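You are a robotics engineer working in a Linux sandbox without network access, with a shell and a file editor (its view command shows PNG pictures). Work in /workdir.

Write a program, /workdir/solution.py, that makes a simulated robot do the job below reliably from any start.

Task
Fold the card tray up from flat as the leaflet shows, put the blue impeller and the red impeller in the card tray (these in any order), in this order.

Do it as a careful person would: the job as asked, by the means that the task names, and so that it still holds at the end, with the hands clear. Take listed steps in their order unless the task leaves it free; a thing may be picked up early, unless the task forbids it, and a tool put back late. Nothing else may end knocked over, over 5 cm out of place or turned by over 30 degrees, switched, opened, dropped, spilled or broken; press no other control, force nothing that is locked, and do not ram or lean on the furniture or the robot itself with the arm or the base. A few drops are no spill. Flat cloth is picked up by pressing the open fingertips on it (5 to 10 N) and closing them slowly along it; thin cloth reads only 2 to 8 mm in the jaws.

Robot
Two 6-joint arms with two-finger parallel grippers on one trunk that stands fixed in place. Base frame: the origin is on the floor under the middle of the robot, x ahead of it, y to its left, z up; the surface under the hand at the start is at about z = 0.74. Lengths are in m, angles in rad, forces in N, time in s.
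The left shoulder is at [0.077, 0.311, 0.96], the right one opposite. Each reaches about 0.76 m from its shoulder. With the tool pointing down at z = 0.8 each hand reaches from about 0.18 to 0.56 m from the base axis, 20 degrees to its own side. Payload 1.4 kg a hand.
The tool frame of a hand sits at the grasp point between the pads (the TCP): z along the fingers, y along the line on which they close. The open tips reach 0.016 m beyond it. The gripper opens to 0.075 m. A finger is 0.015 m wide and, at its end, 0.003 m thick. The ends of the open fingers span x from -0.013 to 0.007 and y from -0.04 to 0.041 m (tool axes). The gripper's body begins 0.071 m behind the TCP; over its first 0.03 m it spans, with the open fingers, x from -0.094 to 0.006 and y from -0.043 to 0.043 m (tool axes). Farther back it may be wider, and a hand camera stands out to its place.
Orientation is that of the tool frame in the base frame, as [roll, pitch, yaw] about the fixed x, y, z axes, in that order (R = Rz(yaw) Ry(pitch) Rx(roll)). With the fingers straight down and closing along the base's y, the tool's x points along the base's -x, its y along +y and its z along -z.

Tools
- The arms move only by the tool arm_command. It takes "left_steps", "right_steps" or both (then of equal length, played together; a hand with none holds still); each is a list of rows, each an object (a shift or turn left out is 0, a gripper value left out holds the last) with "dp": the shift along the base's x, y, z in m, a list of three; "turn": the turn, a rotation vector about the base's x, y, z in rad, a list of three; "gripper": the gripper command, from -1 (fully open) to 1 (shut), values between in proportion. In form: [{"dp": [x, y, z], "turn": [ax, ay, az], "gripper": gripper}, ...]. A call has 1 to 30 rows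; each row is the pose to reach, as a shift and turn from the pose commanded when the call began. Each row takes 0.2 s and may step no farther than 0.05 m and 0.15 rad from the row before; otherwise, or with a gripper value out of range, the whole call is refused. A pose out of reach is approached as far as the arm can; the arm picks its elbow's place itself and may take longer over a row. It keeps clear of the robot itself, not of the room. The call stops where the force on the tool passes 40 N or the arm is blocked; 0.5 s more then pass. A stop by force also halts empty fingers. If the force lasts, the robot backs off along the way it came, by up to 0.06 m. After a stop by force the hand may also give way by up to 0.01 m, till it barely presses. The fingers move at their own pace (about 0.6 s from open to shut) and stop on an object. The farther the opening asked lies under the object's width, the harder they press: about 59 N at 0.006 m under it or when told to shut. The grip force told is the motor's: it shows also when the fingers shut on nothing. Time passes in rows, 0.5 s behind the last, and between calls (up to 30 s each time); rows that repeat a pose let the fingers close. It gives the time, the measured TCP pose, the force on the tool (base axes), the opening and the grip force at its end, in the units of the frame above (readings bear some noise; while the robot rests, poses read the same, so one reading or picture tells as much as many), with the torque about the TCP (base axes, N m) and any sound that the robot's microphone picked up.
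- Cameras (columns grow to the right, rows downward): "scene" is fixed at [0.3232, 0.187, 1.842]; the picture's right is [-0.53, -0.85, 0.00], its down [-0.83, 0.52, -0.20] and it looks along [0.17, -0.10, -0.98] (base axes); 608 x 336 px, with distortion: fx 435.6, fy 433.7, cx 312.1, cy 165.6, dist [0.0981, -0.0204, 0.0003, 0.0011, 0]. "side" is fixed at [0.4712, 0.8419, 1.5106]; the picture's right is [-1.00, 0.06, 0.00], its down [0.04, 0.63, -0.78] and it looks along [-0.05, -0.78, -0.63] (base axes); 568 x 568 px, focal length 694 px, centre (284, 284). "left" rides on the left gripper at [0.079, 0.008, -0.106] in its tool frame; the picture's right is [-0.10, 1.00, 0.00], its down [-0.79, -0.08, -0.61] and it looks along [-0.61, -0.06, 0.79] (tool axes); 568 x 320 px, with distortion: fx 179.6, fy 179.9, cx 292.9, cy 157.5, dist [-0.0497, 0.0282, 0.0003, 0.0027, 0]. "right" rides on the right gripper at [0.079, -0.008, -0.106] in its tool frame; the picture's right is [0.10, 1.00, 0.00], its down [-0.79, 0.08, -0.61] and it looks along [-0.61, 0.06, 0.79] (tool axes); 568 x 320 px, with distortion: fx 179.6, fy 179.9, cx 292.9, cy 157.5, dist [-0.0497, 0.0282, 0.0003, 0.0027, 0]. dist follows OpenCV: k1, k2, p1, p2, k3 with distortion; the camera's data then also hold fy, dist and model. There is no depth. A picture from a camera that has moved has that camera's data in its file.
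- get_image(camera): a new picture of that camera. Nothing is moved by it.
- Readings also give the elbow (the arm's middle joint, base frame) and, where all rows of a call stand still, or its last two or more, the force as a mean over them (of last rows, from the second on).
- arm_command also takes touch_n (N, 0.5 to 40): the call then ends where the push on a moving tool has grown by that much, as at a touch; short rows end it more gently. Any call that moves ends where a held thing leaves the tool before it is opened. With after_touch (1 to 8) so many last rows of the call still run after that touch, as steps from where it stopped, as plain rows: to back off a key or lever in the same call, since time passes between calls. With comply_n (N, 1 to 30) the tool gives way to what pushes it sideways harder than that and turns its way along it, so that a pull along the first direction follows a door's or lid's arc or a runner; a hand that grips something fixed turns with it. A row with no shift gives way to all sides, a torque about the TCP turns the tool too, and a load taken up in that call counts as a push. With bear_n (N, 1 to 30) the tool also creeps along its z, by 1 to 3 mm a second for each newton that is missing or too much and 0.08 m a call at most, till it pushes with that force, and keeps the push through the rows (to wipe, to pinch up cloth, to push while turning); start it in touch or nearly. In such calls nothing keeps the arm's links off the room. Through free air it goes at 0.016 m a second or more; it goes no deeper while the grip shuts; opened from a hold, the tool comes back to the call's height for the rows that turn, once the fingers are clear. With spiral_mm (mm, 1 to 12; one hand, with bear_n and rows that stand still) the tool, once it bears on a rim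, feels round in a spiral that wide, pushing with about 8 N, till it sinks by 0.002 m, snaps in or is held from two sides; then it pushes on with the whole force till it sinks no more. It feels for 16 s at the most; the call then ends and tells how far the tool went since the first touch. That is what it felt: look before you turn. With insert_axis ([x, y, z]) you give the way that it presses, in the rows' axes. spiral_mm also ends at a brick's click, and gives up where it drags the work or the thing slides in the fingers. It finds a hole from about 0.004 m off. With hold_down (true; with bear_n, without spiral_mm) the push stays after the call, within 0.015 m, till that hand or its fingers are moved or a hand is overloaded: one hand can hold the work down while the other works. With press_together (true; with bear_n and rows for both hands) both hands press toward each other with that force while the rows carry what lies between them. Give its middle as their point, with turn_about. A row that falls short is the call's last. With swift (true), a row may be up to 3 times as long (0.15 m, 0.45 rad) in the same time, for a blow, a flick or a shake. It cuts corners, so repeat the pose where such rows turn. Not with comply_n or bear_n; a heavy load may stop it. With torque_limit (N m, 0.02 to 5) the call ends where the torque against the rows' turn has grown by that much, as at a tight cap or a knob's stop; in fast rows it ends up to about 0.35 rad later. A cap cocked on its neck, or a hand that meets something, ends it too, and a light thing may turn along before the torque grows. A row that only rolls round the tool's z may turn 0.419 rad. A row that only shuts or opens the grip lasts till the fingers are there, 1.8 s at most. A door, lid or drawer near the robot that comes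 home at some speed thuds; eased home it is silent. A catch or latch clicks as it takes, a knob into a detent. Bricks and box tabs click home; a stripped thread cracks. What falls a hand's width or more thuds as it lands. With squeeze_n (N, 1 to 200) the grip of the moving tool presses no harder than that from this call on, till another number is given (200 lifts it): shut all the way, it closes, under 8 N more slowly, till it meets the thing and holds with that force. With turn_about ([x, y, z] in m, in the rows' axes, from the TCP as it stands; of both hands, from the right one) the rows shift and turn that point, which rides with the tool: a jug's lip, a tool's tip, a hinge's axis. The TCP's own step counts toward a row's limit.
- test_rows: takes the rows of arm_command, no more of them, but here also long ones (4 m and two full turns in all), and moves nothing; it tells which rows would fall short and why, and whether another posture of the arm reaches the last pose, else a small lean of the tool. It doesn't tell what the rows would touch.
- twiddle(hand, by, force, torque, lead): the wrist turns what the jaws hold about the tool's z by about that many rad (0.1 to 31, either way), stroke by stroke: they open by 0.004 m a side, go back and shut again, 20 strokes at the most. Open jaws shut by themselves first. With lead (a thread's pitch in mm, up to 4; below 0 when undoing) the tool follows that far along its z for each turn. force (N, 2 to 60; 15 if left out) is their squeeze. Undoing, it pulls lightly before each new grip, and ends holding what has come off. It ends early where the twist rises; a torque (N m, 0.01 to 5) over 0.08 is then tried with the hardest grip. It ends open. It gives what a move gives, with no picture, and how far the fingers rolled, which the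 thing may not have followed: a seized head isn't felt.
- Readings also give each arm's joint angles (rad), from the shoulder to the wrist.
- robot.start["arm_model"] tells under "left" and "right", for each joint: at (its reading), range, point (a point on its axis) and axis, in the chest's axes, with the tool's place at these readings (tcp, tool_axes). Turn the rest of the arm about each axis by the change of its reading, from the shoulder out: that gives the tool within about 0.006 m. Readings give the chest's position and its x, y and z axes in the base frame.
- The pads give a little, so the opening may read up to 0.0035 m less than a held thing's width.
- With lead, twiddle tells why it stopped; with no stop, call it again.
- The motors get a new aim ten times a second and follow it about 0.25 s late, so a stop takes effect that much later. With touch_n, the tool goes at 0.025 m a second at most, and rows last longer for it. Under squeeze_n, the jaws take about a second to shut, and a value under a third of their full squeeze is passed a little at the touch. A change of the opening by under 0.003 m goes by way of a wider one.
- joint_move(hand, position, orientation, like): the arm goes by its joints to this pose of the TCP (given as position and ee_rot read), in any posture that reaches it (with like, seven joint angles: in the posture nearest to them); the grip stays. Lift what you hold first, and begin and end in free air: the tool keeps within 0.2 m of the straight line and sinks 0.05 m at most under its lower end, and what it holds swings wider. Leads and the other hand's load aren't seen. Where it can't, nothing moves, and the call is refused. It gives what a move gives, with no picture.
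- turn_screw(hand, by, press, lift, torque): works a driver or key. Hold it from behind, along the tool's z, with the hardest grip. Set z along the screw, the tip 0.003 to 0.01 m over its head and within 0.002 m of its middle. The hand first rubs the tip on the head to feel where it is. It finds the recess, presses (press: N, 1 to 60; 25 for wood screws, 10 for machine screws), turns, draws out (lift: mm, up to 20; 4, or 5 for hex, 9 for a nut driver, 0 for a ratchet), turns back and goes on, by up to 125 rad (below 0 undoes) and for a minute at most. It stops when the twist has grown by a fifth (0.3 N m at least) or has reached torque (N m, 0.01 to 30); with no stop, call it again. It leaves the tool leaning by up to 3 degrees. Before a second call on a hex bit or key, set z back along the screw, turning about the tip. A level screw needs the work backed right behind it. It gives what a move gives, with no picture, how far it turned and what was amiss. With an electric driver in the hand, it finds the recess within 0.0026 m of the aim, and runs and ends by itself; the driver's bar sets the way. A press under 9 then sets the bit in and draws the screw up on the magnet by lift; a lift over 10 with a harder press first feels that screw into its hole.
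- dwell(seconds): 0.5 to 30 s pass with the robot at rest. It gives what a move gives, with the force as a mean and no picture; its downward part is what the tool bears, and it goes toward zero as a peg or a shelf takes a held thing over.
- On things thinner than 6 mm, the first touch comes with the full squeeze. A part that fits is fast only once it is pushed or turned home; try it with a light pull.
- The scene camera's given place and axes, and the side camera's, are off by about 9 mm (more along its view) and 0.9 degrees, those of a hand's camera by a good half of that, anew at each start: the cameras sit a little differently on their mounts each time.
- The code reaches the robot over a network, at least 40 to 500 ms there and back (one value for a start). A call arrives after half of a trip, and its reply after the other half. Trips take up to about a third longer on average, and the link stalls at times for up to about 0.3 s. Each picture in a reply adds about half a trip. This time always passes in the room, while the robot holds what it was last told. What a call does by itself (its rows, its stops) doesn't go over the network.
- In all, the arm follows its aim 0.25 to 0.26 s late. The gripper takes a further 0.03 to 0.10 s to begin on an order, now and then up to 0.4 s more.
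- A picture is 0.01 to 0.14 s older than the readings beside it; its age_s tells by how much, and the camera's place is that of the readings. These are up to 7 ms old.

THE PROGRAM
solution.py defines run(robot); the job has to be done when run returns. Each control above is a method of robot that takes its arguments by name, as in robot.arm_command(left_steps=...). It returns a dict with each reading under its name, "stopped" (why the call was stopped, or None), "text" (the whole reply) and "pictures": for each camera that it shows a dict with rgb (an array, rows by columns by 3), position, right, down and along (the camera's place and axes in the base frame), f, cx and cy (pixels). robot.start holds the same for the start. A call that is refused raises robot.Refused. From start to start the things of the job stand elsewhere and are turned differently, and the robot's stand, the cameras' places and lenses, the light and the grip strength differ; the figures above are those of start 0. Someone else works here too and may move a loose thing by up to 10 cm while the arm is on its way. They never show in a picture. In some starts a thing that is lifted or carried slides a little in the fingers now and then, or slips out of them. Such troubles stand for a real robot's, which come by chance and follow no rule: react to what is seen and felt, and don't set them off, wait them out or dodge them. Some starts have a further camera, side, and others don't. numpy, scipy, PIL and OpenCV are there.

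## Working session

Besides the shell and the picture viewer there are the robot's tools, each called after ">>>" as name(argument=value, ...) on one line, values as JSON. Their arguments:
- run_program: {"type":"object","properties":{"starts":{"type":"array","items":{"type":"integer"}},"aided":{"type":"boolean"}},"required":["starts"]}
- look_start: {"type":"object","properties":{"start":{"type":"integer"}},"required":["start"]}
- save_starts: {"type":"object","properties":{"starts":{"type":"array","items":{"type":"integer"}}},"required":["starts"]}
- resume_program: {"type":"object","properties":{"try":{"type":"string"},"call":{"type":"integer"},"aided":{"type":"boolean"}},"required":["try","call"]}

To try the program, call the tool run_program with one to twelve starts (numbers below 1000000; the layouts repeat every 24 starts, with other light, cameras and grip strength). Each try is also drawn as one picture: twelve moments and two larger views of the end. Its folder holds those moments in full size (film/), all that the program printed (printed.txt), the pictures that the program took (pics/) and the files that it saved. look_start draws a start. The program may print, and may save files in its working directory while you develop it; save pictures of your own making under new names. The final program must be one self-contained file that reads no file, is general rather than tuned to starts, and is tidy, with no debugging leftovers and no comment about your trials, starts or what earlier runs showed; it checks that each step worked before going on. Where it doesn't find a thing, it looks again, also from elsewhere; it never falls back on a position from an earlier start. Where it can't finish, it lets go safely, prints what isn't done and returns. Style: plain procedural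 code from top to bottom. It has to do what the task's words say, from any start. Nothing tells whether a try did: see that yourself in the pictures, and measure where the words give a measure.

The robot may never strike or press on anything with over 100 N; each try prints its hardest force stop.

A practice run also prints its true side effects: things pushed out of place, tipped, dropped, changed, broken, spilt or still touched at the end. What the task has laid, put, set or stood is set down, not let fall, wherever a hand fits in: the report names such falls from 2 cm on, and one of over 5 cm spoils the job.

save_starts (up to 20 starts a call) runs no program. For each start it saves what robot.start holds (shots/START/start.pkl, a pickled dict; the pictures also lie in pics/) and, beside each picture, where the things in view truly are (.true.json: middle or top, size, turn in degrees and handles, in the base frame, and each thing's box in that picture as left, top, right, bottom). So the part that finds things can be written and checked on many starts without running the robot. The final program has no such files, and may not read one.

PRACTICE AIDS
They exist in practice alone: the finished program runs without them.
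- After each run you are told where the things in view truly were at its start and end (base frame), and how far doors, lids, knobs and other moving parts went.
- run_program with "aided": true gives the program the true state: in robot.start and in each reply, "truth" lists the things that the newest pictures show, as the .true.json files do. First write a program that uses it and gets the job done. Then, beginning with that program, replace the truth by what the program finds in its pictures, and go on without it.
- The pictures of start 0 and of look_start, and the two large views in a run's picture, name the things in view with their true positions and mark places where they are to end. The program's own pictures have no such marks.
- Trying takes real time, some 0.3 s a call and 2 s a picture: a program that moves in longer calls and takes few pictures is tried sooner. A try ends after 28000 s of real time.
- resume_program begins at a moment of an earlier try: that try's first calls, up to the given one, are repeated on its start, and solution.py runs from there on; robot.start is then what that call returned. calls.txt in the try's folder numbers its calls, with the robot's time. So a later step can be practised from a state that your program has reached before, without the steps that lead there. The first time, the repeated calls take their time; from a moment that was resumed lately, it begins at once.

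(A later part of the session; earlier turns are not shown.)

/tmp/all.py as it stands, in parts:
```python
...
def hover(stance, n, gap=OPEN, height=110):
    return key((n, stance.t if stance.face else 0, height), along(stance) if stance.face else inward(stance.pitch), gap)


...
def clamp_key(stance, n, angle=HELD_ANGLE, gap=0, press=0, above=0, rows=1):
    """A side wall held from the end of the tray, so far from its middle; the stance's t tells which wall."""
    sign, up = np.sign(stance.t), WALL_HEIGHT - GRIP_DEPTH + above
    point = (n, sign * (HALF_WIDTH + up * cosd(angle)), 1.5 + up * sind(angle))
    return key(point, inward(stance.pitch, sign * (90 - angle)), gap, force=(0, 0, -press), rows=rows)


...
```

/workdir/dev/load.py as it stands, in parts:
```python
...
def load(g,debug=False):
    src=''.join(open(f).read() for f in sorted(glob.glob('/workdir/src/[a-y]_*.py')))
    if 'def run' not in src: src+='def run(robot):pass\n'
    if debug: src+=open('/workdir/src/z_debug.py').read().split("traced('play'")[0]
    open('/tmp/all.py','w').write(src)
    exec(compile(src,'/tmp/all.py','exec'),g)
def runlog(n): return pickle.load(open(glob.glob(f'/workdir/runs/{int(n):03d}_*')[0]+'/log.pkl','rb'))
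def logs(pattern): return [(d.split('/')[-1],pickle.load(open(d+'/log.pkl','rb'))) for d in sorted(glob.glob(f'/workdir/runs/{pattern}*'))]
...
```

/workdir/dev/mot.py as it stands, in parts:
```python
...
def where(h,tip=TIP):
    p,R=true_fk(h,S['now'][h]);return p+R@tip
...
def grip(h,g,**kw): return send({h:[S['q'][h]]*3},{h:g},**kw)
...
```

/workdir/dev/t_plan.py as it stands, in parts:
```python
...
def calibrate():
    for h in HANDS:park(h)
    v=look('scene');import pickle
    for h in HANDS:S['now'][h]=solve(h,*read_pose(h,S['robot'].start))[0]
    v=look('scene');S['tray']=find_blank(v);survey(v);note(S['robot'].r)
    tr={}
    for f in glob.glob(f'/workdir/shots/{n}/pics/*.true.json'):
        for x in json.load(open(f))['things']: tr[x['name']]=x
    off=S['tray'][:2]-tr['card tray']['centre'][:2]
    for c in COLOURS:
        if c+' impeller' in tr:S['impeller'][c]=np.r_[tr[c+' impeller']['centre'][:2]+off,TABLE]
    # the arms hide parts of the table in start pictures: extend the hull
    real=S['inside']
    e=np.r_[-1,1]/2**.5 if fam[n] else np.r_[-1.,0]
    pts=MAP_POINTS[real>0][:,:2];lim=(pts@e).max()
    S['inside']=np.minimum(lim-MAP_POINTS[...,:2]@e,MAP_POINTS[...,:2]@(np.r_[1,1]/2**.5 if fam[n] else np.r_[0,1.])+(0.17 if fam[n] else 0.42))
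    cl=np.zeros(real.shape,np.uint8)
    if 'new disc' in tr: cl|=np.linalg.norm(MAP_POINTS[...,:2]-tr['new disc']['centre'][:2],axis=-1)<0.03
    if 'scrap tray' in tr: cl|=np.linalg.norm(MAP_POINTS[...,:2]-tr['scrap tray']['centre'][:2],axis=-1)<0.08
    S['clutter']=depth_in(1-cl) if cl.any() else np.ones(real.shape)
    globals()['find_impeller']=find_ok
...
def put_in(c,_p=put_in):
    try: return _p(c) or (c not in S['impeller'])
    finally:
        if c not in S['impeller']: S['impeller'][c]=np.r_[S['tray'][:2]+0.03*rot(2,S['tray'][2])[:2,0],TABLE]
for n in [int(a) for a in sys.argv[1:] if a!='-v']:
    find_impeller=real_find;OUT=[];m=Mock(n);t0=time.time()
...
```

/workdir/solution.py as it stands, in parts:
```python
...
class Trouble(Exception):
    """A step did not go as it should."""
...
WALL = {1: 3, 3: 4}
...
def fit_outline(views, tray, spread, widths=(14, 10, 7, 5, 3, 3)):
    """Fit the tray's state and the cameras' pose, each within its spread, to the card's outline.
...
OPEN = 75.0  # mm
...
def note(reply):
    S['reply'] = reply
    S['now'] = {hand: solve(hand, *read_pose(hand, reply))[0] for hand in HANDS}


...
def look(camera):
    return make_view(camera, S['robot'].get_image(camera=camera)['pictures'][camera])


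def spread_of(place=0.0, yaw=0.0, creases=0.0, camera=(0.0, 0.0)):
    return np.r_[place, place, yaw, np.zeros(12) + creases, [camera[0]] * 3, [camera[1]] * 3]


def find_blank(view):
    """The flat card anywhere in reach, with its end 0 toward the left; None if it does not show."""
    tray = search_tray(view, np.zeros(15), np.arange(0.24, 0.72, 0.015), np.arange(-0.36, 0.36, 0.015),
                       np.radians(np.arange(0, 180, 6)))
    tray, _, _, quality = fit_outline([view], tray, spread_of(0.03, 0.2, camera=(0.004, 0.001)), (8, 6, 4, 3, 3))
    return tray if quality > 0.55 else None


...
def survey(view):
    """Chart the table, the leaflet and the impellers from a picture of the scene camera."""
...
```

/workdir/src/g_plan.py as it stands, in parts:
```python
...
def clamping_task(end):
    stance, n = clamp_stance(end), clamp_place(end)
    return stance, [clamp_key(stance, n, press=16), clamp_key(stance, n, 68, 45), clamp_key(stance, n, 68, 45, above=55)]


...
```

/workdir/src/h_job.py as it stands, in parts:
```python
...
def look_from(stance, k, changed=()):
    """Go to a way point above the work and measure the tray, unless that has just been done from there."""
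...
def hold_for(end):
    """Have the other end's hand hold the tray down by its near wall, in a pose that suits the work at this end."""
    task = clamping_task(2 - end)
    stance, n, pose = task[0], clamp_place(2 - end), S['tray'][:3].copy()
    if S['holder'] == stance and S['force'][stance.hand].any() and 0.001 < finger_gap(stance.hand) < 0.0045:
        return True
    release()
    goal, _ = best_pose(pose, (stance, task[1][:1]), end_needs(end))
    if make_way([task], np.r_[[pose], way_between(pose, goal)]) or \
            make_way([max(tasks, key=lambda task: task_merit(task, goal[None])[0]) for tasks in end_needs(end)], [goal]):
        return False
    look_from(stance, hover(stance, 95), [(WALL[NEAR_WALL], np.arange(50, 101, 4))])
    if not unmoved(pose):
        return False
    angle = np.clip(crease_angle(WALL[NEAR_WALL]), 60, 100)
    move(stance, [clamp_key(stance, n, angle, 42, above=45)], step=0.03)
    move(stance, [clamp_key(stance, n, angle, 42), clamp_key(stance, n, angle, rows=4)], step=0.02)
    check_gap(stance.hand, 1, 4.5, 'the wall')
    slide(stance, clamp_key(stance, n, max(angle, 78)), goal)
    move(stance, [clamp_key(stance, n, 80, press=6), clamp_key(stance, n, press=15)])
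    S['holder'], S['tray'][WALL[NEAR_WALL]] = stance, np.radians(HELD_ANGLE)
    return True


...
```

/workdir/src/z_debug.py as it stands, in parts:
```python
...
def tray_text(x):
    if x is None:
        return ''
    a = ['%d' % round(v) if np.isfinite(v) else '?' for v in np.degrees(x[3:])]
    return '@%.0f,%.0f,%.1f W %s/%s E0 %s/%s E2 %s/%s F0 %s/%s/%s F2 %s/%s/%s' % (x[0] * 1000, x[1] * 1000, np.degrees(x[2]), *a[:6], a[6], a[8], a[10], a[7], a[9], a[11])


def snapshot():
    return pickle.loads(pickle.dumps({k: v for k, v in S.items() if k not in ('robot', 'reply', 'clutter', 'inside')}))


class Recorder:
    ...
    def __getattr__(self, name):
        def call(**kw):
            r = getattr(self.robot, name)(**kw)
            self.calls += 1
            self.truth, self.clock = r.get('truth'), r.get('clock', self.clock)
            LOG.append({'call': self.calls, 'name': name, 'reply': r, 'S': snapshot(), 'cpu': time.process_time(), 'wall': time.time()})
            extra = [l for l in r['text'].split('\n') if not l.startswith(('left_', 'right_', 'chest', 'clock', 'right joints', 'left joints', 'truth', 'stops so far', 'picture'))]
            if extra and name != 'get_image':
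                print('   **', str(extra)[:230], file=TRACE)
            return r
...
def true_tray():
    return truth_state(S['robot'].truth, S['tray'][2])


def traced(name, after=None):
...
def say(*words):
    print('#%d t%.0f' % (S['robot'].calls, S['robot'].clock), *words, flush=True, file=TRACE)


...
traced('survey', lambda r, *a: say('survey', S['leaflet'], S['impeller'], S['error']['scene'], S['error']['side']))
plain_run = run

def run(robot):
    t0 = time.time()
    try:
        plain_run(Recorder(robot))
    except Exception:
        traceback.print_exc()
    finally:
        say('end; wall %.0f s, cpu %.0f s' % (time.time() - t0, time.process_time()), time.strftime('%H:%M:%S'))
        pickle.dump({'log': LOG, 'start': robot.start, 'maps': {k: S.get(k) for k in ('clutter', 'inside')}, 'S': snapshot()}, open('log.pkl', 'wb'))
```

```bash
cd /workdir && python3 - <<'E'
import re
def sub(f,a,b,n=1):
    s=open(f).read(); assert s.count(a)>=1,(f,a); open(f,'w').write(s.replace(a,b))
sub('src/g_plan.py',"""    return stance, [clamp_key(stance, n, press=16), clamp_key(stance, n, 68, 45), clamp_key(stance, n, 68, 45, above=55)]""",
"""    return stance, [clamp_key(stance, n, press=16), clamp_key(stance, n, 68, 45), clamp_key(stance, n, 68, 45, above=55),
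                    clamp_key(stance, n, 85, OPEN, above=72)]""")
sub('src/h_job.py',"""look_from(stance, hover(stance, 95), [(WALL""","""look_from(stance, task[1][-1], [(WALL""")
sub('dev/t_plan.py',"""    v=look('scene');S['tray']=find_blank(v);survey(v);note(S['robot'].r)
    tr={}
    for f in glob.glob(f'/workdir/shots/{n}/pics/*.true.json'):
        for x in json.load(open(f))['things']: tr[x['name']]=x
""","""    v=look('scene');S['tray']=find_blank(v)
    tr={}
    for f in glob.glob(f'/workdir/shots/{n}/pics/*.true.json'):
        for x in json.load(open(f))['things']: tr[x['name']]=x
    S['error']['scene'][:2]=tr['card tray']['centre'][:2]-S['tray'][:2]
    v=look('scene');S['tray']=find_blank(v);survey(v);note(S['robot'].r)
""")
s=open('src/z_debug.py').read()
a,b=s.split("plain_run = run")
a=a.replace("""            self.truth, self.clock = r.get('truth'), r.get('clock', self.clock)
""","""            self.clock = r.get('clock', self.clock)
            self.truth = (self.truth or []) + (r.get('truth') or []) if name == 'get_image' else r.get('truth')
""").replace("""'S': snapshot(), 'cpu'""","""'S': snapshot(), 'kw': kw, 'cpu'""")
a+='''MARKS, LOOKS, RESUME = [], [], None
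USE_TRUTH = True
real_track = track_tray


def track_tray(views, changed):
    guess, t0 = S['tray'].copy(), time.process_time()
    truth = true_tray()
    if truth is None or not USE_TRUTH:
        tray = real_track(views, changed)
    else:
        tray = np.where(np.isnan(truth), guess, truth)
        tray[:3] += S['offset']
        near, _, _, quality = fit_outline(views[:1], tray, spread_of(0.004, 0.02), (6, 4, 3, 3))
        tray = near if quality > 0.4 else tray
    LOOKS.append({'call': S['robot'].calls, 'count': len(views), 'guess': guess, 'changed': changed, 'truth': truth, 'tray': tray})
    say('LOOK', tray_text(tray), '| true', tray_text(truth))
    return tray


def calibrated(*a):
    truth = true_tray()
    S['offset'] = np.zeros(3) if truth is None else S['tray'][:3] - truth[:3]


traced('calibrate', calibrated)
traced('best_pose', lambda r, start, grip, needs: say('best_pose', grip[0], np.round(r[0] * [1000, 1000, 57.3]), round(r[1] * 1000)))
traced('fly', lambda r, hand, *a: say('fly', hand, tray_text(true_tray())))
traced('find_impeller', lambda r, view, colour, *a: r and r[1] < 0.75 and say('impeller', colour, r))
traced('set_down', lambda r, *a: say('set down', a))
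plain_persist = persist


def persist(name, step, *details):
    def marked(*a):
        MARKS.append((S['robot'].calls, name, snapshot()))
        say('==== STEP', name)
        try:
            ok = step(*a)
        except Trouble as t:
            say('TROUBLE', t, [f.name for f in traceback.extract_tb(t.__traceback__)][1:])
            raise
        say('==== ->', ok)
        return ok
    marked.__name__ = step.__name__
    if name not in S['done']:
        plain_persist(name, marked, *details)
        if name == STOP_AFTER:
            raise Trouble('stop')


STOP_AFTER = None
plain_begin, plain_calibrate = begin, calibrate


def begin(robot):
    if RESUME is None:
        return plain_begin(robot)
    import base64, zlib
    S.clear()
    S.update(pickle.loads(zlib.decompress(base64.b64decode(RESUME))), robot=robot)
    robot.calls = S.pop('calls')
    note({**S.pop('last reply'), **robot.start})


def calibrate():
    if RESUME is None:
        plain_calibrate()


'''
b=b.replace("'S': snapshot()}, open","'S': snapshot(), 'marks': MARKS, 'looks': LOOKS}, open").replace("    finally:\n","    finally:\n        print('t %.0f' % S['robot'].clock, len(S['done']), {k: v for k, v in S['tried'].items() if v > 1})\n")
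open('src/z_debug.py','w').write(a+"plain_run = run"+b)
E
cat > dev/build.py <<'E'
"""build.py [NAME=value ...] [resume RUN CALL]"""
import sys,glob,pickle,zlib,base64
src=''.join(open(f).read() for f in sorted(glob.glob('/workdir/src/[a-z]_*.py')))
a=sys.argv[1:]
if 'resume' in a:
    i=a.index('resume');run,call=a[i+1],int(a[i+2]);a=a[:i]+a[i+3:]
    d=glob.glob(f'/workdir/runs/{run}*');assert len(d)==1,d
    L=pickle.load(open(d[0]+'/log.pkl','rb'))
    m=[m for m in L['marks'] if m[0]==call][0]
    last=[x for x in L['log'] if x['call']<=call and x['name']!='get_image']
    rep={k:v for k,v in (last[-1]['reply'] if last else L['start']).items() if k not in('pictures','truth')}
    S={**m[2],**L['maps'],'calls':call,'last reply':rep}
    src+='\nRESUME = %r\n'%base64.b64encode(zlib.compress(pickle.dumps(S)))
    print(d[0],m[1])
src+='\n'+'\n'.join(a)+'\n'
open('/workdir/solution.py','w').write(src)
compile(src,'s','exec')
E
(python3 dev/t_plan.py 0 1 2 3 4 5 6 7 8 9 10 11 > /tmp/p1.txt 2>&1 & python3 dev/t_plan.py 12 13 14 15 16 17 18 19 20 21 22 23 > /tmp/p2.txt 2>&1; wait; cat /tmp/p1.txt /tmp/p2.txt)
```

```text
0 t 389 cpu 7 13 low3:-16 l1:407,9,78/20 r-1:407,9,78/20 l1:380,0,69/17 r1:395,0,69/17 r1:410,0,69/17 l1:350,0,97/15 r-1:410,0,69/20 l-1:410,119,20/-1 r-1:425,0,69/17 l0:425,0,69/20 r0:440,-20,104/15 l0:440,19,104/17
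1 t 401 cpu 8 13 low3:-96 l1:500,159,97/17 l1:440,79,125/14 ASIDE red [0.34 0.32]>[0.3  0.46] l1:500,159,97/17 l1:440,159,125/15 l-1:440,159,125/20 l-1:440,159,125/20 l1:440,159,125/20 r-1:350,119,90/14 l1:410,139,76/14 l0:410,139,76/20 r0:395,79,97/15 l0:395,79,97/20 ASIDE blue [ 0.79 -0.29]>[ 0.54 -0.3 ]
2 t 370 cpu 6 12 ASIDE red [0.62 0.16]>[0.54 0.26] r1:469,17,38/20 r1:469,17,38/20 l-1:395,99,20/4 r-1:469,17,38/20 l1:350,39,97/13 r-1:425,19,69/15 l0:425,19,69/20 r0:395,-40,97/15 l0:395,-40,97/20
3 t 356 cpu 6 12 r1:434,-6,45/20 r1:434,-6,45/20 l1:365,39,97/14 l-1:425,119,20/3 r-1:434,-6,45/20 r-1:455,0,62/16 l0:455,0,62/20 r0:440,-40,104/15 l0:425,-40,104/17
4 t 380 cpu 7 13 low3:-42 l1:445,0,76/20 r-1:445,0,76/20 l1:410,-20,62/16 r1:410,-20,62/20 r1:410,-20,62/20 l1:350,-20,97/15 r-1:410,-20,62/20 l-1:395,119,20/4 r-1:425,-20,69/17 l0:425,-20,69/20 r0:410,-20,97/16 l0:410,-20,97/20
5 t 352 cpu 6 12 r1:419,-32,29/20 r1:419,-32,29/20 l-1:440,139,20/8 r-1:419,-32,29/20 l1:335,0,97/13 r-1:470,-40,55/15 l0:470,-40,55/20 r0:440,-40,104/14 l0:425,-40,104/17
6 t 375 cpu 7 13 low3:-21 ASIDE red [0.38 0.34]>[0.32 0.44] l1:470,119,125/17 l1:455,119,132/17 l-1:455,119,132/20 l-1:455,119,132/20 l1:455,119,132/20 r-1:380,59,83/13 r1:320,-80,111/-13 l1:395,79,83/14 l0:395,79,83/20 r0:395,79,97/17 l0:395,79,97/20
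7 t 370 cpu 5 12 r1:380,-160,48/17 r1:410,-160,48/17 r-1:410,-160,48/20 l1:350,-100,97/14 l-1:380,79,20/-14 r-1:425,-60,69/15 l0:425,-60,69/20 r0:395,-60,97/16 l0:395,-60,90/17 ASIDE red [0.73 0.29]>[0.54 0.24]
8 t 354 cpu 6 12 r1:420,-154,23/20 r1:420,-154,23/20 l-1:410,79,20/12 r-1:420,-154,23/20 l1:335,19,90/3 r-1:470,-40,55/14 l0:470,-40,55/20 r0:440,-40,104/14 l0:425,-20,97/17
9 t 424 cpu 7 13 low3:-16 ASIDE red [0.48 0.1 ]>[0.54 0.18] l-1:470,-20,27/16 r-1:488,-78,38/20 l1:410,-20,34/15 r-1:470,-40,34/16 r1:470,-40,34/20 r1:470,-40,34/20 l-1:425,79,20/-26 r-1:470,-40,34/20 l1:320,-40,97/-2 r-1:455,-20,55/3 ASIDE red [0.54 0.18]>[ 0.44 -0.44] l-1:425,79,20/-26 r-1:470,-40,34/20 l1:320,-40,97/-2 r-1:455,19,62/15 l0:455,19,62/20 r0:365,-100,90/-2 ASIDE blue [ 0.36 -0.31]>[ 0.28 -0.44] r0:365,-100,90/0 l0:350,-100,90/17
10 t 380 cpu 6 13 low3:-39 l1:388,47,87/20 r-1:388,47,87/20 l1:365,39,69/16 r1:395,39,69/17 r1:410,39,69/17 l1:380,0,104/15 r-1:410,39,69/20 l-1:365,219,76/0 r-1:410,39,76/17 l0:410,39,76/20 r0:410,39,97/16 l0:410,39,97/20
11 t 354 cpu 5 12 r1:425,0,34/17 r1:425,0,34/20 l-1:395,99,20/3 r-1:425,0,34/20 l1:335,0,97/13 r-1:455,0,62/16 l0:455,0,62/20 r0:425,-20,104/7 l0:425,0,97/17
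12 t 360 cpu 7 13 low3:-95 l1:476,-60,102/20 r-1:476,-60,102/20 r1:470,-60,111/17 l1:440,-60,132/15 l-1:440,-60,132/20 l-1:440,-60,132/20 l1:440,-60,132/20 r1:365,-240,118/13 r-1:350,-80,90/14 l1:410,-60,83/14 l0:410,-60,83/20 r0:395,-60,97/17 l0:395,-60,97/20
13 t 390 cpu 7 12 r1:445,-6,56/20 r1:445,-6,56/20 l1:380,0,104/14 l-1:410,99,20/-2 r-1:445,-6,56/20 r-1:425,39,69/16 ASIDE red [0.6  0.21]>[ 0.26 -0.32] l1:380,0,104/14 l-1:485,179,20/4 r-1:445,-6,56/20 r-1:455,39,62/16 l0:455,39,62/20 r0:380,-40,90/9 l0:365,-40,90/17
14 t 371 cpu 6 12 r1:481,10,48/20 r1:481,10,48/20 l1:365,39,97/13 l-1:485,179,20/6 r-1:481,10,48/20 r-1:485,19,62/17 l0:485,19,62/20 r0:440,-20,104/14 l0:425,-20,97/17 ASIDE red [0.74 0.32]>[0.54 0.24]
15 t 367 cpu 6 13 low3:-60 l1:425,-60,97/16 r-1:441,-91,87/20 r-1:395,-100,69/16 r1:395,-100,69/20 r1:410,-100,69/17 l1:350,-20,97/14 r-1:410,-100,69/20 r-1:425,-100,69/17 l0:425,-100,69/20 r0:395,-80,97/15 l0:395,-80,97/20
16 t 372 cpu 7 13 low3:-91 l1:451,13,90/20 r-1:451,13,90/20 l1:410,19,118/15 l-1:410,19,118/20 l-1:410,19,118/20 l1:410,19,118/20 r-1:380,19,90/16 r1:410,-200,146/12 l1:380,0,90/15 l0:380,0,90/20 r0:380,0,90/20 l0:380,0,90/20 ASIDE blue [ 0.73 -0.32]>[ 0.54 -0.32]
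17 t 354 cpu 5 12 r1:394,-74,69/20 r1:410,-80,69/17 l1:350,-20,97/15 r-1:410,-80,69/20 r-1:425,-20,69/16 l0:425,-20,69/20 r0:395,-60,97/15 l0:395,-60,90/17
18 t 366 cpu 7 13 low3:-58 l1:425,-40,76/16 r-1:470,-60,76/17 r-1:440,-60,55/16 r1:440,-60,55/20 r1:440,-60,55/20 l1:350,-20,97/14 l-1:410,99,20/-3 r-1:440,-60,55/20 r-1:455,-40,62/17 l0:455,-40,62/20 r0:395,-60,97/15 l0:395,-60,97/20
19 t 352 cpu 5 12 r1:410,-60,20/17 r1:410,-60,20/20 l-1:395,99,20/3 r-1:410,-60,20/20 r-1:470,-40,55/15 l0:470,-40,55/20 r0:395,-40,97/14 l0:395,-40,97/20
20 t 354 cpu 9 12 r1:481,3,33/20 r1:481,3,33/20 l-1:440,139,20/6 r-1:481,3,33/20 l1:335,0,97/12 r-1:485,-40,55/16 l0:485,-40,55/20 r0:440,-40,104/14 l0:440,-40,104/20
21 t 355 cpu 5 12 r1:495,22,32/20 r1:485,19,34/17 l-1:395,99,20/3 r-1:485,19,34/20 r-1:485,19,62/16 l0:485,19,62/20 r0:395,-60,97/14 l0:395,-60,97/20
22 t 369 cpu 5 12 r1:469,-105,23/20 r1:469,-105,23/20 l-1:455,79,20/-3 r-1:469,-105,23/20 r-1:470,-100,55/15 l0:470,-100,55/20 r0:470,-80,111/13 ASIDE blue [ 0.43 -0.33]>[ 0.38 -0.46] r0:425,-100,104/14 l0:425,-100,97/17
23 t 385 cpu 5 12 r1:470,19,27/16 l1:466,60,13/20 r1:470,19,20/17 l-1:440,139,20/7 r-1:470,19,20/20 r-1:425,39,69/14 l0:425,39,69/20 r0:380,-40,90/10 l0:380,-40,90/20 ASIDE red [0.68 0.33]>[0.54 0.24]
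```

```bash
cd /workdir && python3 dev/build.py
```

```text
(no output)
```

>>> run_program(starts=[16,3,5,12], aided=true)

```text
start 16: the program ran to its end; ended at 141 s after 91 calls; force stops 3, the hardest at 40 N; side effects: none; picture: runs/037_start16/film.png
truly, at the start (base frame, m): card tray middle [0.452, 0.013, 0.741], turned 90.0 degrees; blue impeller middle [0.731, -0.324, 0.763], turned 85.0 degrees; card tray inside top [0.448, 0.013, 0.743], turned 90.0 degrees; red impeller middle [0.301, 0.288, 0.763], turned 134.0 degrees; card tray right back ear middle [0.362, 0.135, 0.741], turned to 0.0 degrees (shut 90.0, open 0.0); card tray right wall top middle [0.451, 0.173, 0.741], turned to 0.0 degrees (shut 90.0, open 0.0); card tray right outer wall middle [0.451, 0.141, 0.741], turned to 0.0 degrees (shut 90.0, open 0.0); card tray right inner wall middle [0.45, 0.205, 0.741], turned to 0.0 degrees (shut 90.0, open 0.0); card tray back wall middle [0.361, 0.013, 0.741], turned to 0.0 degrees (shut 90.0, open 0.0); card tray right front ear middle [0.54, 0.136, 0.741], turned to 0.0 degrees (shut 90.0, open 0.0); new disc middle [0.46, 0.39, 0.748], turned -82.0 degrees; card tray left back ear middle [0.363, -0.11, 0.741], turned to 0.0 degrees (shut 90.0, open 0.0); card tray front wall middle [0.542, 0.014, 0.741], turned to 0.0 degrees (shut 90.0, open 0.0); card tray left outer wall middle [0.453, -0.114, 0.741], turned to 0.0 degrees (shut 90.0, open 0.0); card tray left wall top middle [0.453, -0.147, 0.741], turned to 0.0 degrees (shut 90.0, open 0.0); card tray left inner wall middle [0.453, -0.178, 0.741], turned to 0.0 degrees (shut 90.0, open 0.0)
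truly, at the end (base frame, m): card tray middle [0.47, 0.004, 0.741], turned 90.0 degrees; blue impeller middle [0.731, -0.324, 0.763], turned 85.0 degrees; card tray inside top [0.466, 0.004, 0.743], turned 90.0 degrees; red impeller middle [0.301, 0.288, 0.763], turned 134.0 degrees; new disc middle [0.46, 0.39, 0.748], turned -82.0 degrees; scrap tray middle [0.465, 0.56, 0.752], turned -90.0 degrees; card tray right inner wall middle [0.47, 0.195, 0.742], turned to -0.0 degrees (shut 90.0, open 0.0); card tray right back ear middle [0.383, 0.126, 0.751], turned to 0.0 degrees (shut 90.0, open 0.0)
truly, parts that move: card tray right back ear turns from 90 (shut) to 0 (open) degrees: 0 at the start, 0 to 0 on the way, 0 at the end; card tray right wall top turns from 90 (shut) to 0 (open) degrees: 0 at the start, 0 to 0 on the way, -0 at the end; card tray right outer wall turns from 90 (shut) to 0 (open) degrees: 0 at the start, 0 to 0.4 on the way, 0.1 at the end; card tray right inner wall turns from 90 (shut) to 0 (open) degrees: 0 at the start, 0 to 0 on the way, -0 at the end; card tray back wall turns from 90 (shut) to 0 (open) degrees: 0 at the start, 0 to 47.8 on the way, 20.6 at the end; card tray right front ear turns from 90 (shut) to 0 (open) degrees: 0 at the start, 0 to 0 on the way, 0 at the end; card tray left back ear turns from 90 (shut) to 0 (open) degrees: 0 at the start, 0 to 0.1 on the way, 0.1 at the end; card tray front wall turns from 90 (shut) to 0 (open) degrees: 0 at the start, 0 to 0 on the way, 0 at the end
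raise_wall: stopped in row 3 (left hand): the force on the tool passed its limit at 40 N (the readings are from after the stop); the commanded pose is now the measured one
raise_wall: the left hand does not hold the wall
raise_wall: stopped in row 2 (left hand): the force on the tool passed its limit at 40 N (the readings are from after the stop); the commanded pose is now the measured one
raise_wall: stopped in row 4 (left hand): the force on the tool passed its limit at 40 N (the readings are from after the stop); the commanded pose is now the measured one
Not done: raise_wall did not work
t 141 0 {('up', 1): 7}

start 3: the program ran to its end; ended at 288 s after 196 calls; force stops 1, the hardest at 40 N; side effects: none; picture: runs/037_start3/film.png
truly, at the start (base frame, m): card tray middle [0.434, -0.007, 0.741], turned 45.0 degrees; blue impeller middle [0.337, -0.393, 0.763], turned -112.0 degrees; card tray inside top [0.431, -0.004, 0.743], turned 45.0 degrees; red impeller middle [0.66, 0.321, 0.763], turned 128.0 degrees; card tray left inner wall middle [0.299, -0.143, 0.741], turned to 0.0 degrees (shut 90.0, open 0.0); card tray left wall top middle [0.321, -0.121, 0.741], turned to 0.0 degrees (shut 90.0, open 0.0); card tray left outer wall middle [0.344, -0.098, 0.741], turned to 0.0 degrees (shut 90.0, open 0.0); card tray left front ear middle [0.411, -0.157, 0.741], turned to 0.0 degrees (shut 90.0, open 0.0); card tray left back ear middle [0.284, -0.031, 0.741], turned to 0.0 degrees (shut 90.0, open 0.0); card tray front wall middle [0.498, -0.071, 0.741], turned to 0.0 degrees (shut 90.0, open 0.0); card tray back wall middle [0.369, 0.057, 0.741], turned to 0.0 degrees (shut 90.0, open 0.0); card tray right outer wall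 middle [0.523, 0.084, 0.741], turned to 0.0 degrees (shut 90.0, open 0.0); leaflet middle [0.646, -0.318, 0.873], turned -135.0 degrees; card tray right front ear middle [0.583, 0.017, 0.741], turned to 0.0 degrees (shut 90.0, open 0.0); card tray right back ear middle [0.456, 0.143, 0.741], turned to 0.0 degrees (shut 90.0, open 0.0); card tray right wall top middle [0.546, 0.107, 0.741], turned to 0.0 degrees (shut 90.0, open 0.0)
truly, at the end (base frame, m): card tray middle [0.413, 0.037, 0.741], turned 46.0 degrees; blue impeller middle [0.337, -0.393, 0.763], turned -112.0 degrees; card tray inside top [0.41, 0.04, 0.743], turned 46.0 degrees; red impeller middle [0.66, 0.321, 0.763], turned 128.0 degrees; card tray right back ear middle [0.434, 0.187, 0.743], turned to 0.5 degrees (shut 90.0, open 0.0)
truly, parts that move: card tray left inner wall turns from 90 (shut) to 0 (open) degrees: 0 at the start, 0 to 0 on the way, 0 at the end; card tray left wall top turns from 90 (shut) to 0 (open) degrees: 0 at the start, 0 to 0 on the way, 0 at the end; card tray left outer wall turns from 90 (shut) to 0 (open) degrees: 0 at the start, 0 to 0.6 on the way, 0.3 at the end; card tray left front ear turns from 90 (shut) to 0 (open) degrees: 0 at the start, -33.2 to 0 on the way, -14.1 at the end; card tray left back ear turns from 90 (shut) to 0 (open) degrees: 0 at the start, 0 to 0 on the way, 0 at the end; card tray front wall turns from 90 (shut) to 0 (open) degrees: 0 at the start, 0 to 150 on the way, 86.3 at the end; card tray back wall turns from 90 (shut) to 0 (open) degrees: 0 at the start, 0 to 3.5 on the way, 3.5 at the end; card tray right outer wall turns from 90 (shut) to 0 (open) degrees: 0 at the start, 0 to 0.6 on the way, 0.1 at the end
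raise_wall: the right hand does not hold the wall
raise_wall: the right hand does not hold the wall
raise_wall: stopped in row 4 (right hand): the force on the tool passed its limit at 40 N (the readings are from after the stop); the commanded pose is now the measured one
Not done: raise_wall did not work
t 288 2 {('up', 3): 7, ('up', 1): 10}

start 5: the program crashed; ended at 199 s after 136 calls; force stops 0; side effects: sample tray back is still touched; picture: runs/037_start5/film.png
truly, at the start (base frame, m): card tray middle [0.419, -0.032, 0.741], turned 30.0 degrees; blue impeller middle [0.515, -0.348, 0.763], turned -65.0 degrees; card tray inside top [0.417, -0.029, 0.743], turned 30.0 degrees; red impeller middle [0.659, 0.3, 0.763], turned -107.0 degrees; card tray left front ear middle [0.357, -0.17, 0.741], turned to 0.0 degrees (shut 90.0, open 0.0); card tray left inner wall middle [0.253, -0.127, 0.741], turned to 0.0 degrees (shut 90.0, open 0.0); card tray left wall top middle [0.28, -0.111, 0.741], turned to 0.0 degrees (shut 90.0, open 0.0)
truly, at the end (base frame, m): card tray middle [0.472, -0.063, 0.742], turned 56.0 degrees; blue impeller middle [0.515, -0.348, 0.763], turned -65.0 degrees; card tray inside top [0.468, -0.061, 0.743], turned 56.0 degrees; red impeller middle [0.659, 0.3, 0.763], turned -107.0 degrees; card tray right back ear middle [0.489, 0.073, 0.769], turned to 0.1 degrees (shut 90.0, open 0.0); card tray back wall middle [0.42, -0.028, 0.771], turned to 88.8 degrees (shut 90.0, open 0.0); card tray right outer wall middle [0.543, 0.042, 0.742], turned to 0.2 degrees (shut 90.0, open 0.0); card tray left back ear middle [0.352, -0.129, 0.769], turned to 0.1 degrees (shut 90.0, open 0.0); card tray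 right wall top middle [0.562, 0.069, 0.742], turned to 0.0 degrees (shut 90.0, open 0.0); card tray left front ear middle [0.46, -0.202, 0.769], turned to -8.4 degrees (shut 90.0, open 0.0); card tray left outer wall middle [0.4, -0.168, 0.742], turned to 0.1 degrees (shut 90.0, open 0.0); card tray left wall top middle [0.382, -0.195, 0.742], turned to -0.0 degrees (shut 90.0, open 0.0); card tray right inner wall middle [0.58, 0.095, 0.742], turned to -0.0 degrees (shut 90.0, open 0.0); card tray right front ear middle [0.597, -0.001, 0.769], turned to -8.4 degrees (shut 90.0, open 0.0); card tray left inner wall middle [0.364, -0.221, 0.742], turned to -0.0 degrees (shut 90.0, open 0.0); card tray front wall middle [0.525, -0.1, 0.771], turned to 83.0 degrees (shut 90.0, open 0.0)
truly, parts that move: card tray left front ear turns from 90 (shut) to 0 (open) degrees: 0 at the start, -22.5 to 0 on the way, -8.4 at the end; card tray left inner wall turns from 90 (shut) to 0 (open) degrees: 0 at the start, 0 to 0 on the way, -0 at the end; card tray left wall top turns from 90 (shut) to 0 (open) degrees: 0 at the start, 0 to 0 on the way, -0 at the end; card tray back wall turns from 90 (shut) to 0 (open) degrees: 0 at the start, 0 to 129.5 on the way, 88.8 at the end; card tray left back ear turns from 90 (shut) to 0 (open) degrees: 0 at the start, 0 to 0.1 on the way, 0.1 at the end; card tray left outer wall turns from 90 (shut) to 0 (open) degrees: 0 at the start, 0 to 0.5 on the way, 0.1 at the end; card tray right back ear turns from 90 (shut) to 0 (open) degrees: 0 at the start, 0 to 0.2 on the way, 0.1 at the end; card tray right outer wall turns from 90 (shut) to 0 (open) degrees: 0 at the start, 0 to 0.4 on the way, 0.2 at the end
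ok = step(*a)
  File "solution.py", line 1412, in fold_ear
    look_from(stance, hover(stance, 120, 0))
    ~~~~~~~~~^^^^^^^^^^^^^^^^^^^^^^^^^^^^^^^
  File "solution.py", line 1255, in look_from
    fly_to(stance, k)
    ~~~~~~^^^^^^^^^^^
  File "solution.py", line 1244, in fly_to
    fly(stance.hand, tool_place(k), k['R'], k['gap'])
    ~~~^^^^^^^^^^^^^^^^^^^^^^^^^^^^^^^^^^^^^^^^^^^^^^
  File "solution.py", line 1769, in outer
    result = inner(*args, **kw)
  File "solution.py", line 736, in fly
    send(hand, with_lead(hand, best[1]), [gap] * len(best[1]), squeeze_n=200)
    ~~~~^^^^^^^^^^^^^^^^^^^^^^^^^^^^^^^^^^^^^^^^^^^^^^^^^^^^^^^^^^^^^^^^^^^^^
  File "solution.py", line 620, in send
    note(S['robot'].arm_command(**{hand + '_steps': steps}, **options))
         ~~~~~~~~~~~~~~~~~~~~~~^^^^^^^^^^^^^^^^^^^^^^^^^^^^^^^^^^^^^^^
  File "solution.py", line 1753, in call
    LOG.append({'call': self.calls, 'name': name, 'reply': r, 'S': snapshot(), 'kw': kw, 'cpu': time.process_time(), 'wall': time.time()})
                                                                   ~~~~~~~~^^
  File "solution.py", line 1740, in snapshot
    return pickle.loads(pickle.dumps({k: v for k, v in S.items() if k not in ('robot', 'reply', 'clutter', 'inside')}))
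                        ~~~~~~~~~~~~^^^^^^^^^^^^^^^^^^^^^^^^^^^^^^^^^^^^^^^^^^^^^^^^^^^^^^^^^^^^^^^^^^^^^^^^^^^^^^^^^^
_pickle.PicklingError: Can't pickle <class '<run_path>.Stance'>: import of module '<run_path>' failed
t 199 4 {('up', 3): 3, ('up', 1): 4}
Traceback (most recent call last):
  File "solution.py", line 1877, in run
    pickle.dump({'log': LOG, 'start': robot.start, 'maps': {k: S.get(k) for k in ('clutter', 'inside')}, 'S': snapshot(), 'marks': MARKS, 'looks': LOOKS}, open('log.pkl', 'wb'))
                                                                                                              ~~~~~~~~^^
  File "solution.py", line 1740, in snapshot
    return pickle.loads(pickle.dumps({k: v for k, v in S.items() if k not in ('robot', 'reply', 'clutter', 'inside')}))
                        ~~~~~~~~~~~~^^^^^^^^^^^^^^^^^^^^^^^^^^^^^^^^^^^^^^^^^^^^^^^^^^^^^^^^^^^^^^^^^^^^^^^^^^^^^^^^^^
_pickle.PicklingError: Can't pickle <class '<run_path>.Stance'>: import of module '<run_path>' failed

start 12: the program ran to its end; ended at 123 s after 75 calls; force stops 4, the hardest at 40 N; side effects: none; picture: runs/037_start12/film.png
truly, at the start (base frame, m): card tray middle [0.477, -0.06, 0.741], turned -78.0 degrees; blue impeller middle [0.53, -0.318, 0.763], turned -35.0 degrees; card tray inside top [0.481, -0.059, 0.743], turned -78.0 degrees; red impeller middle [0.344, 0.274, 0.763], turned 62.0 degrees; card tray left front ear middle [0.366, 0.042, 0.741], turned to 0.0 degrees (shut 90.0, open 0.0); card tray left wall top middle [0.445, 0.097, 0.741], turned to 0.0 degrees (shut 90.0, open 0.0); card tray left inner wall middle [0.439, 0.128, 0.741], turned to 0.0 degrees (shut 90.0, open 0.0); card tray left outer wall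 middle [0.452, 0.065, 0.741], turned to 0.0 degrees (shut 90.0, open 0.0); card tray front wall middle [0.389, -0.078, 0.741], turned to 0.0 degrees (shut 90.0, open 0.0); card tray left back ear middle [0.54, 0.078, 0.741], turned to 0.0 degrees (shut 90.0, open 0.0); card tray back wall middle [0.566, -0.042, 0.741], turned to 0.0 degrees (shut 90.0, open 0.0); card tray right front ear middle [0.415, -0.197, 0.741], turned to 0.0 degrees (shut 90.0, open 0.0); new disc middle [0.51, 0.34, 0.748], turned -82.0 degrees; card tray right outer wall middle [0.503, -0.185, 0.741], turned to 0.0 degrees (shut 90.0, open 0.0); card tray right wall top middle [0.509, -0.216, 0.741], turned to 0.0 degrees (shut 90.0, open 0.0); card tray right inner wall middle [0.516, -0.248, 0.741], turned to 0.0 degrees (shut 90.0, open 0.0)
truly, at the end (base frame, m): card tray middle [0.489, -0.072, 0.741], turned -78.0 degrees; blue impeller middle [0.53, -0.318, 0.763], turned -35.0 degrees; card tray inside top [0.493, -0.071, 0.743], turned -78.0 degrees; red impeller middle [0.344, 0.274, 0.763], turned 62.0 degrees; scrap tray middle [0.515, 0.51, 0.752], turned -90.0 degrees; new disc middle [0.51, 0.34, 0.748], turned -82.0 degrees; card tray right front ear middle [0.428, -0.21, 0.742], turned to 0.1 degrees (shut 90.0, open 0.0); card tray right inner wall middle [0.53, -0.259, 0.742], turned to 0.0 degrees (shut 90.0, open 0.0)
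truly, parts that move: card tray left front ear turns from 90 (shut) to 0 (open) degrees: 0 at the start, 0 to 0.1 on the way, 0.1 at the end; card tray left wall top turns from 90 (shut) to 0 (open) degrees: 0 at the start, 0 to 0 on the way, -0 at the end; card tray left inner wall turns from 90 (shut) to 0 (open) degrees: 0 at the start, 0 to 0 on the way, -0 at the end; card tray left outer wall turns from 90 (shut) to 0 (open) degrees: 0 at the start, 0 to 0.4 on the way, 0.2 at the end; card tray front wall turns from 90 (shut) to 0 (open) degrees: 0 at the start, 0 to 0.2 on the way, 0.2 at the end; card tray left back ear turns from 90 (shut) to 0 (open) degrees: 0 at the start, 0 to 0 on the way, -0 at the end; card tray back wall turns from 90 (shut) to 0 (open) degrees: 0 at the start, 0 to 0 on the way, -0 at the end; card tray right front ear turns from 90 (shut) to 0 (open) degrees: 0 at the start, 0 to 0.1 on the way, 0.1 at the end
raise_wall: stopped in row 3 (left hand): the force on the tool passed its limit at 40 N (the readings are from after the stop); the commanded pose is now the measured one
raise_wall: stopped in row 3 (left hand): the force on the tool passed its limit at 40 N (the readings are from after the stop); the commanded pose is now the measured one
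raise_wall: stopped in row 2 (left hand): the force on the tool passed its limit at 40 N (the readings are from after the stop); the commanded pose is now the measured one
raise_wall: stopped in row 2 (left hand): the force on the tool passed its limit at 40 N (the readings are from after the stop); the commanded pose is now the measured one
Not done: raise_wall did not work
t 122 0 {('up', 1): 5}
```

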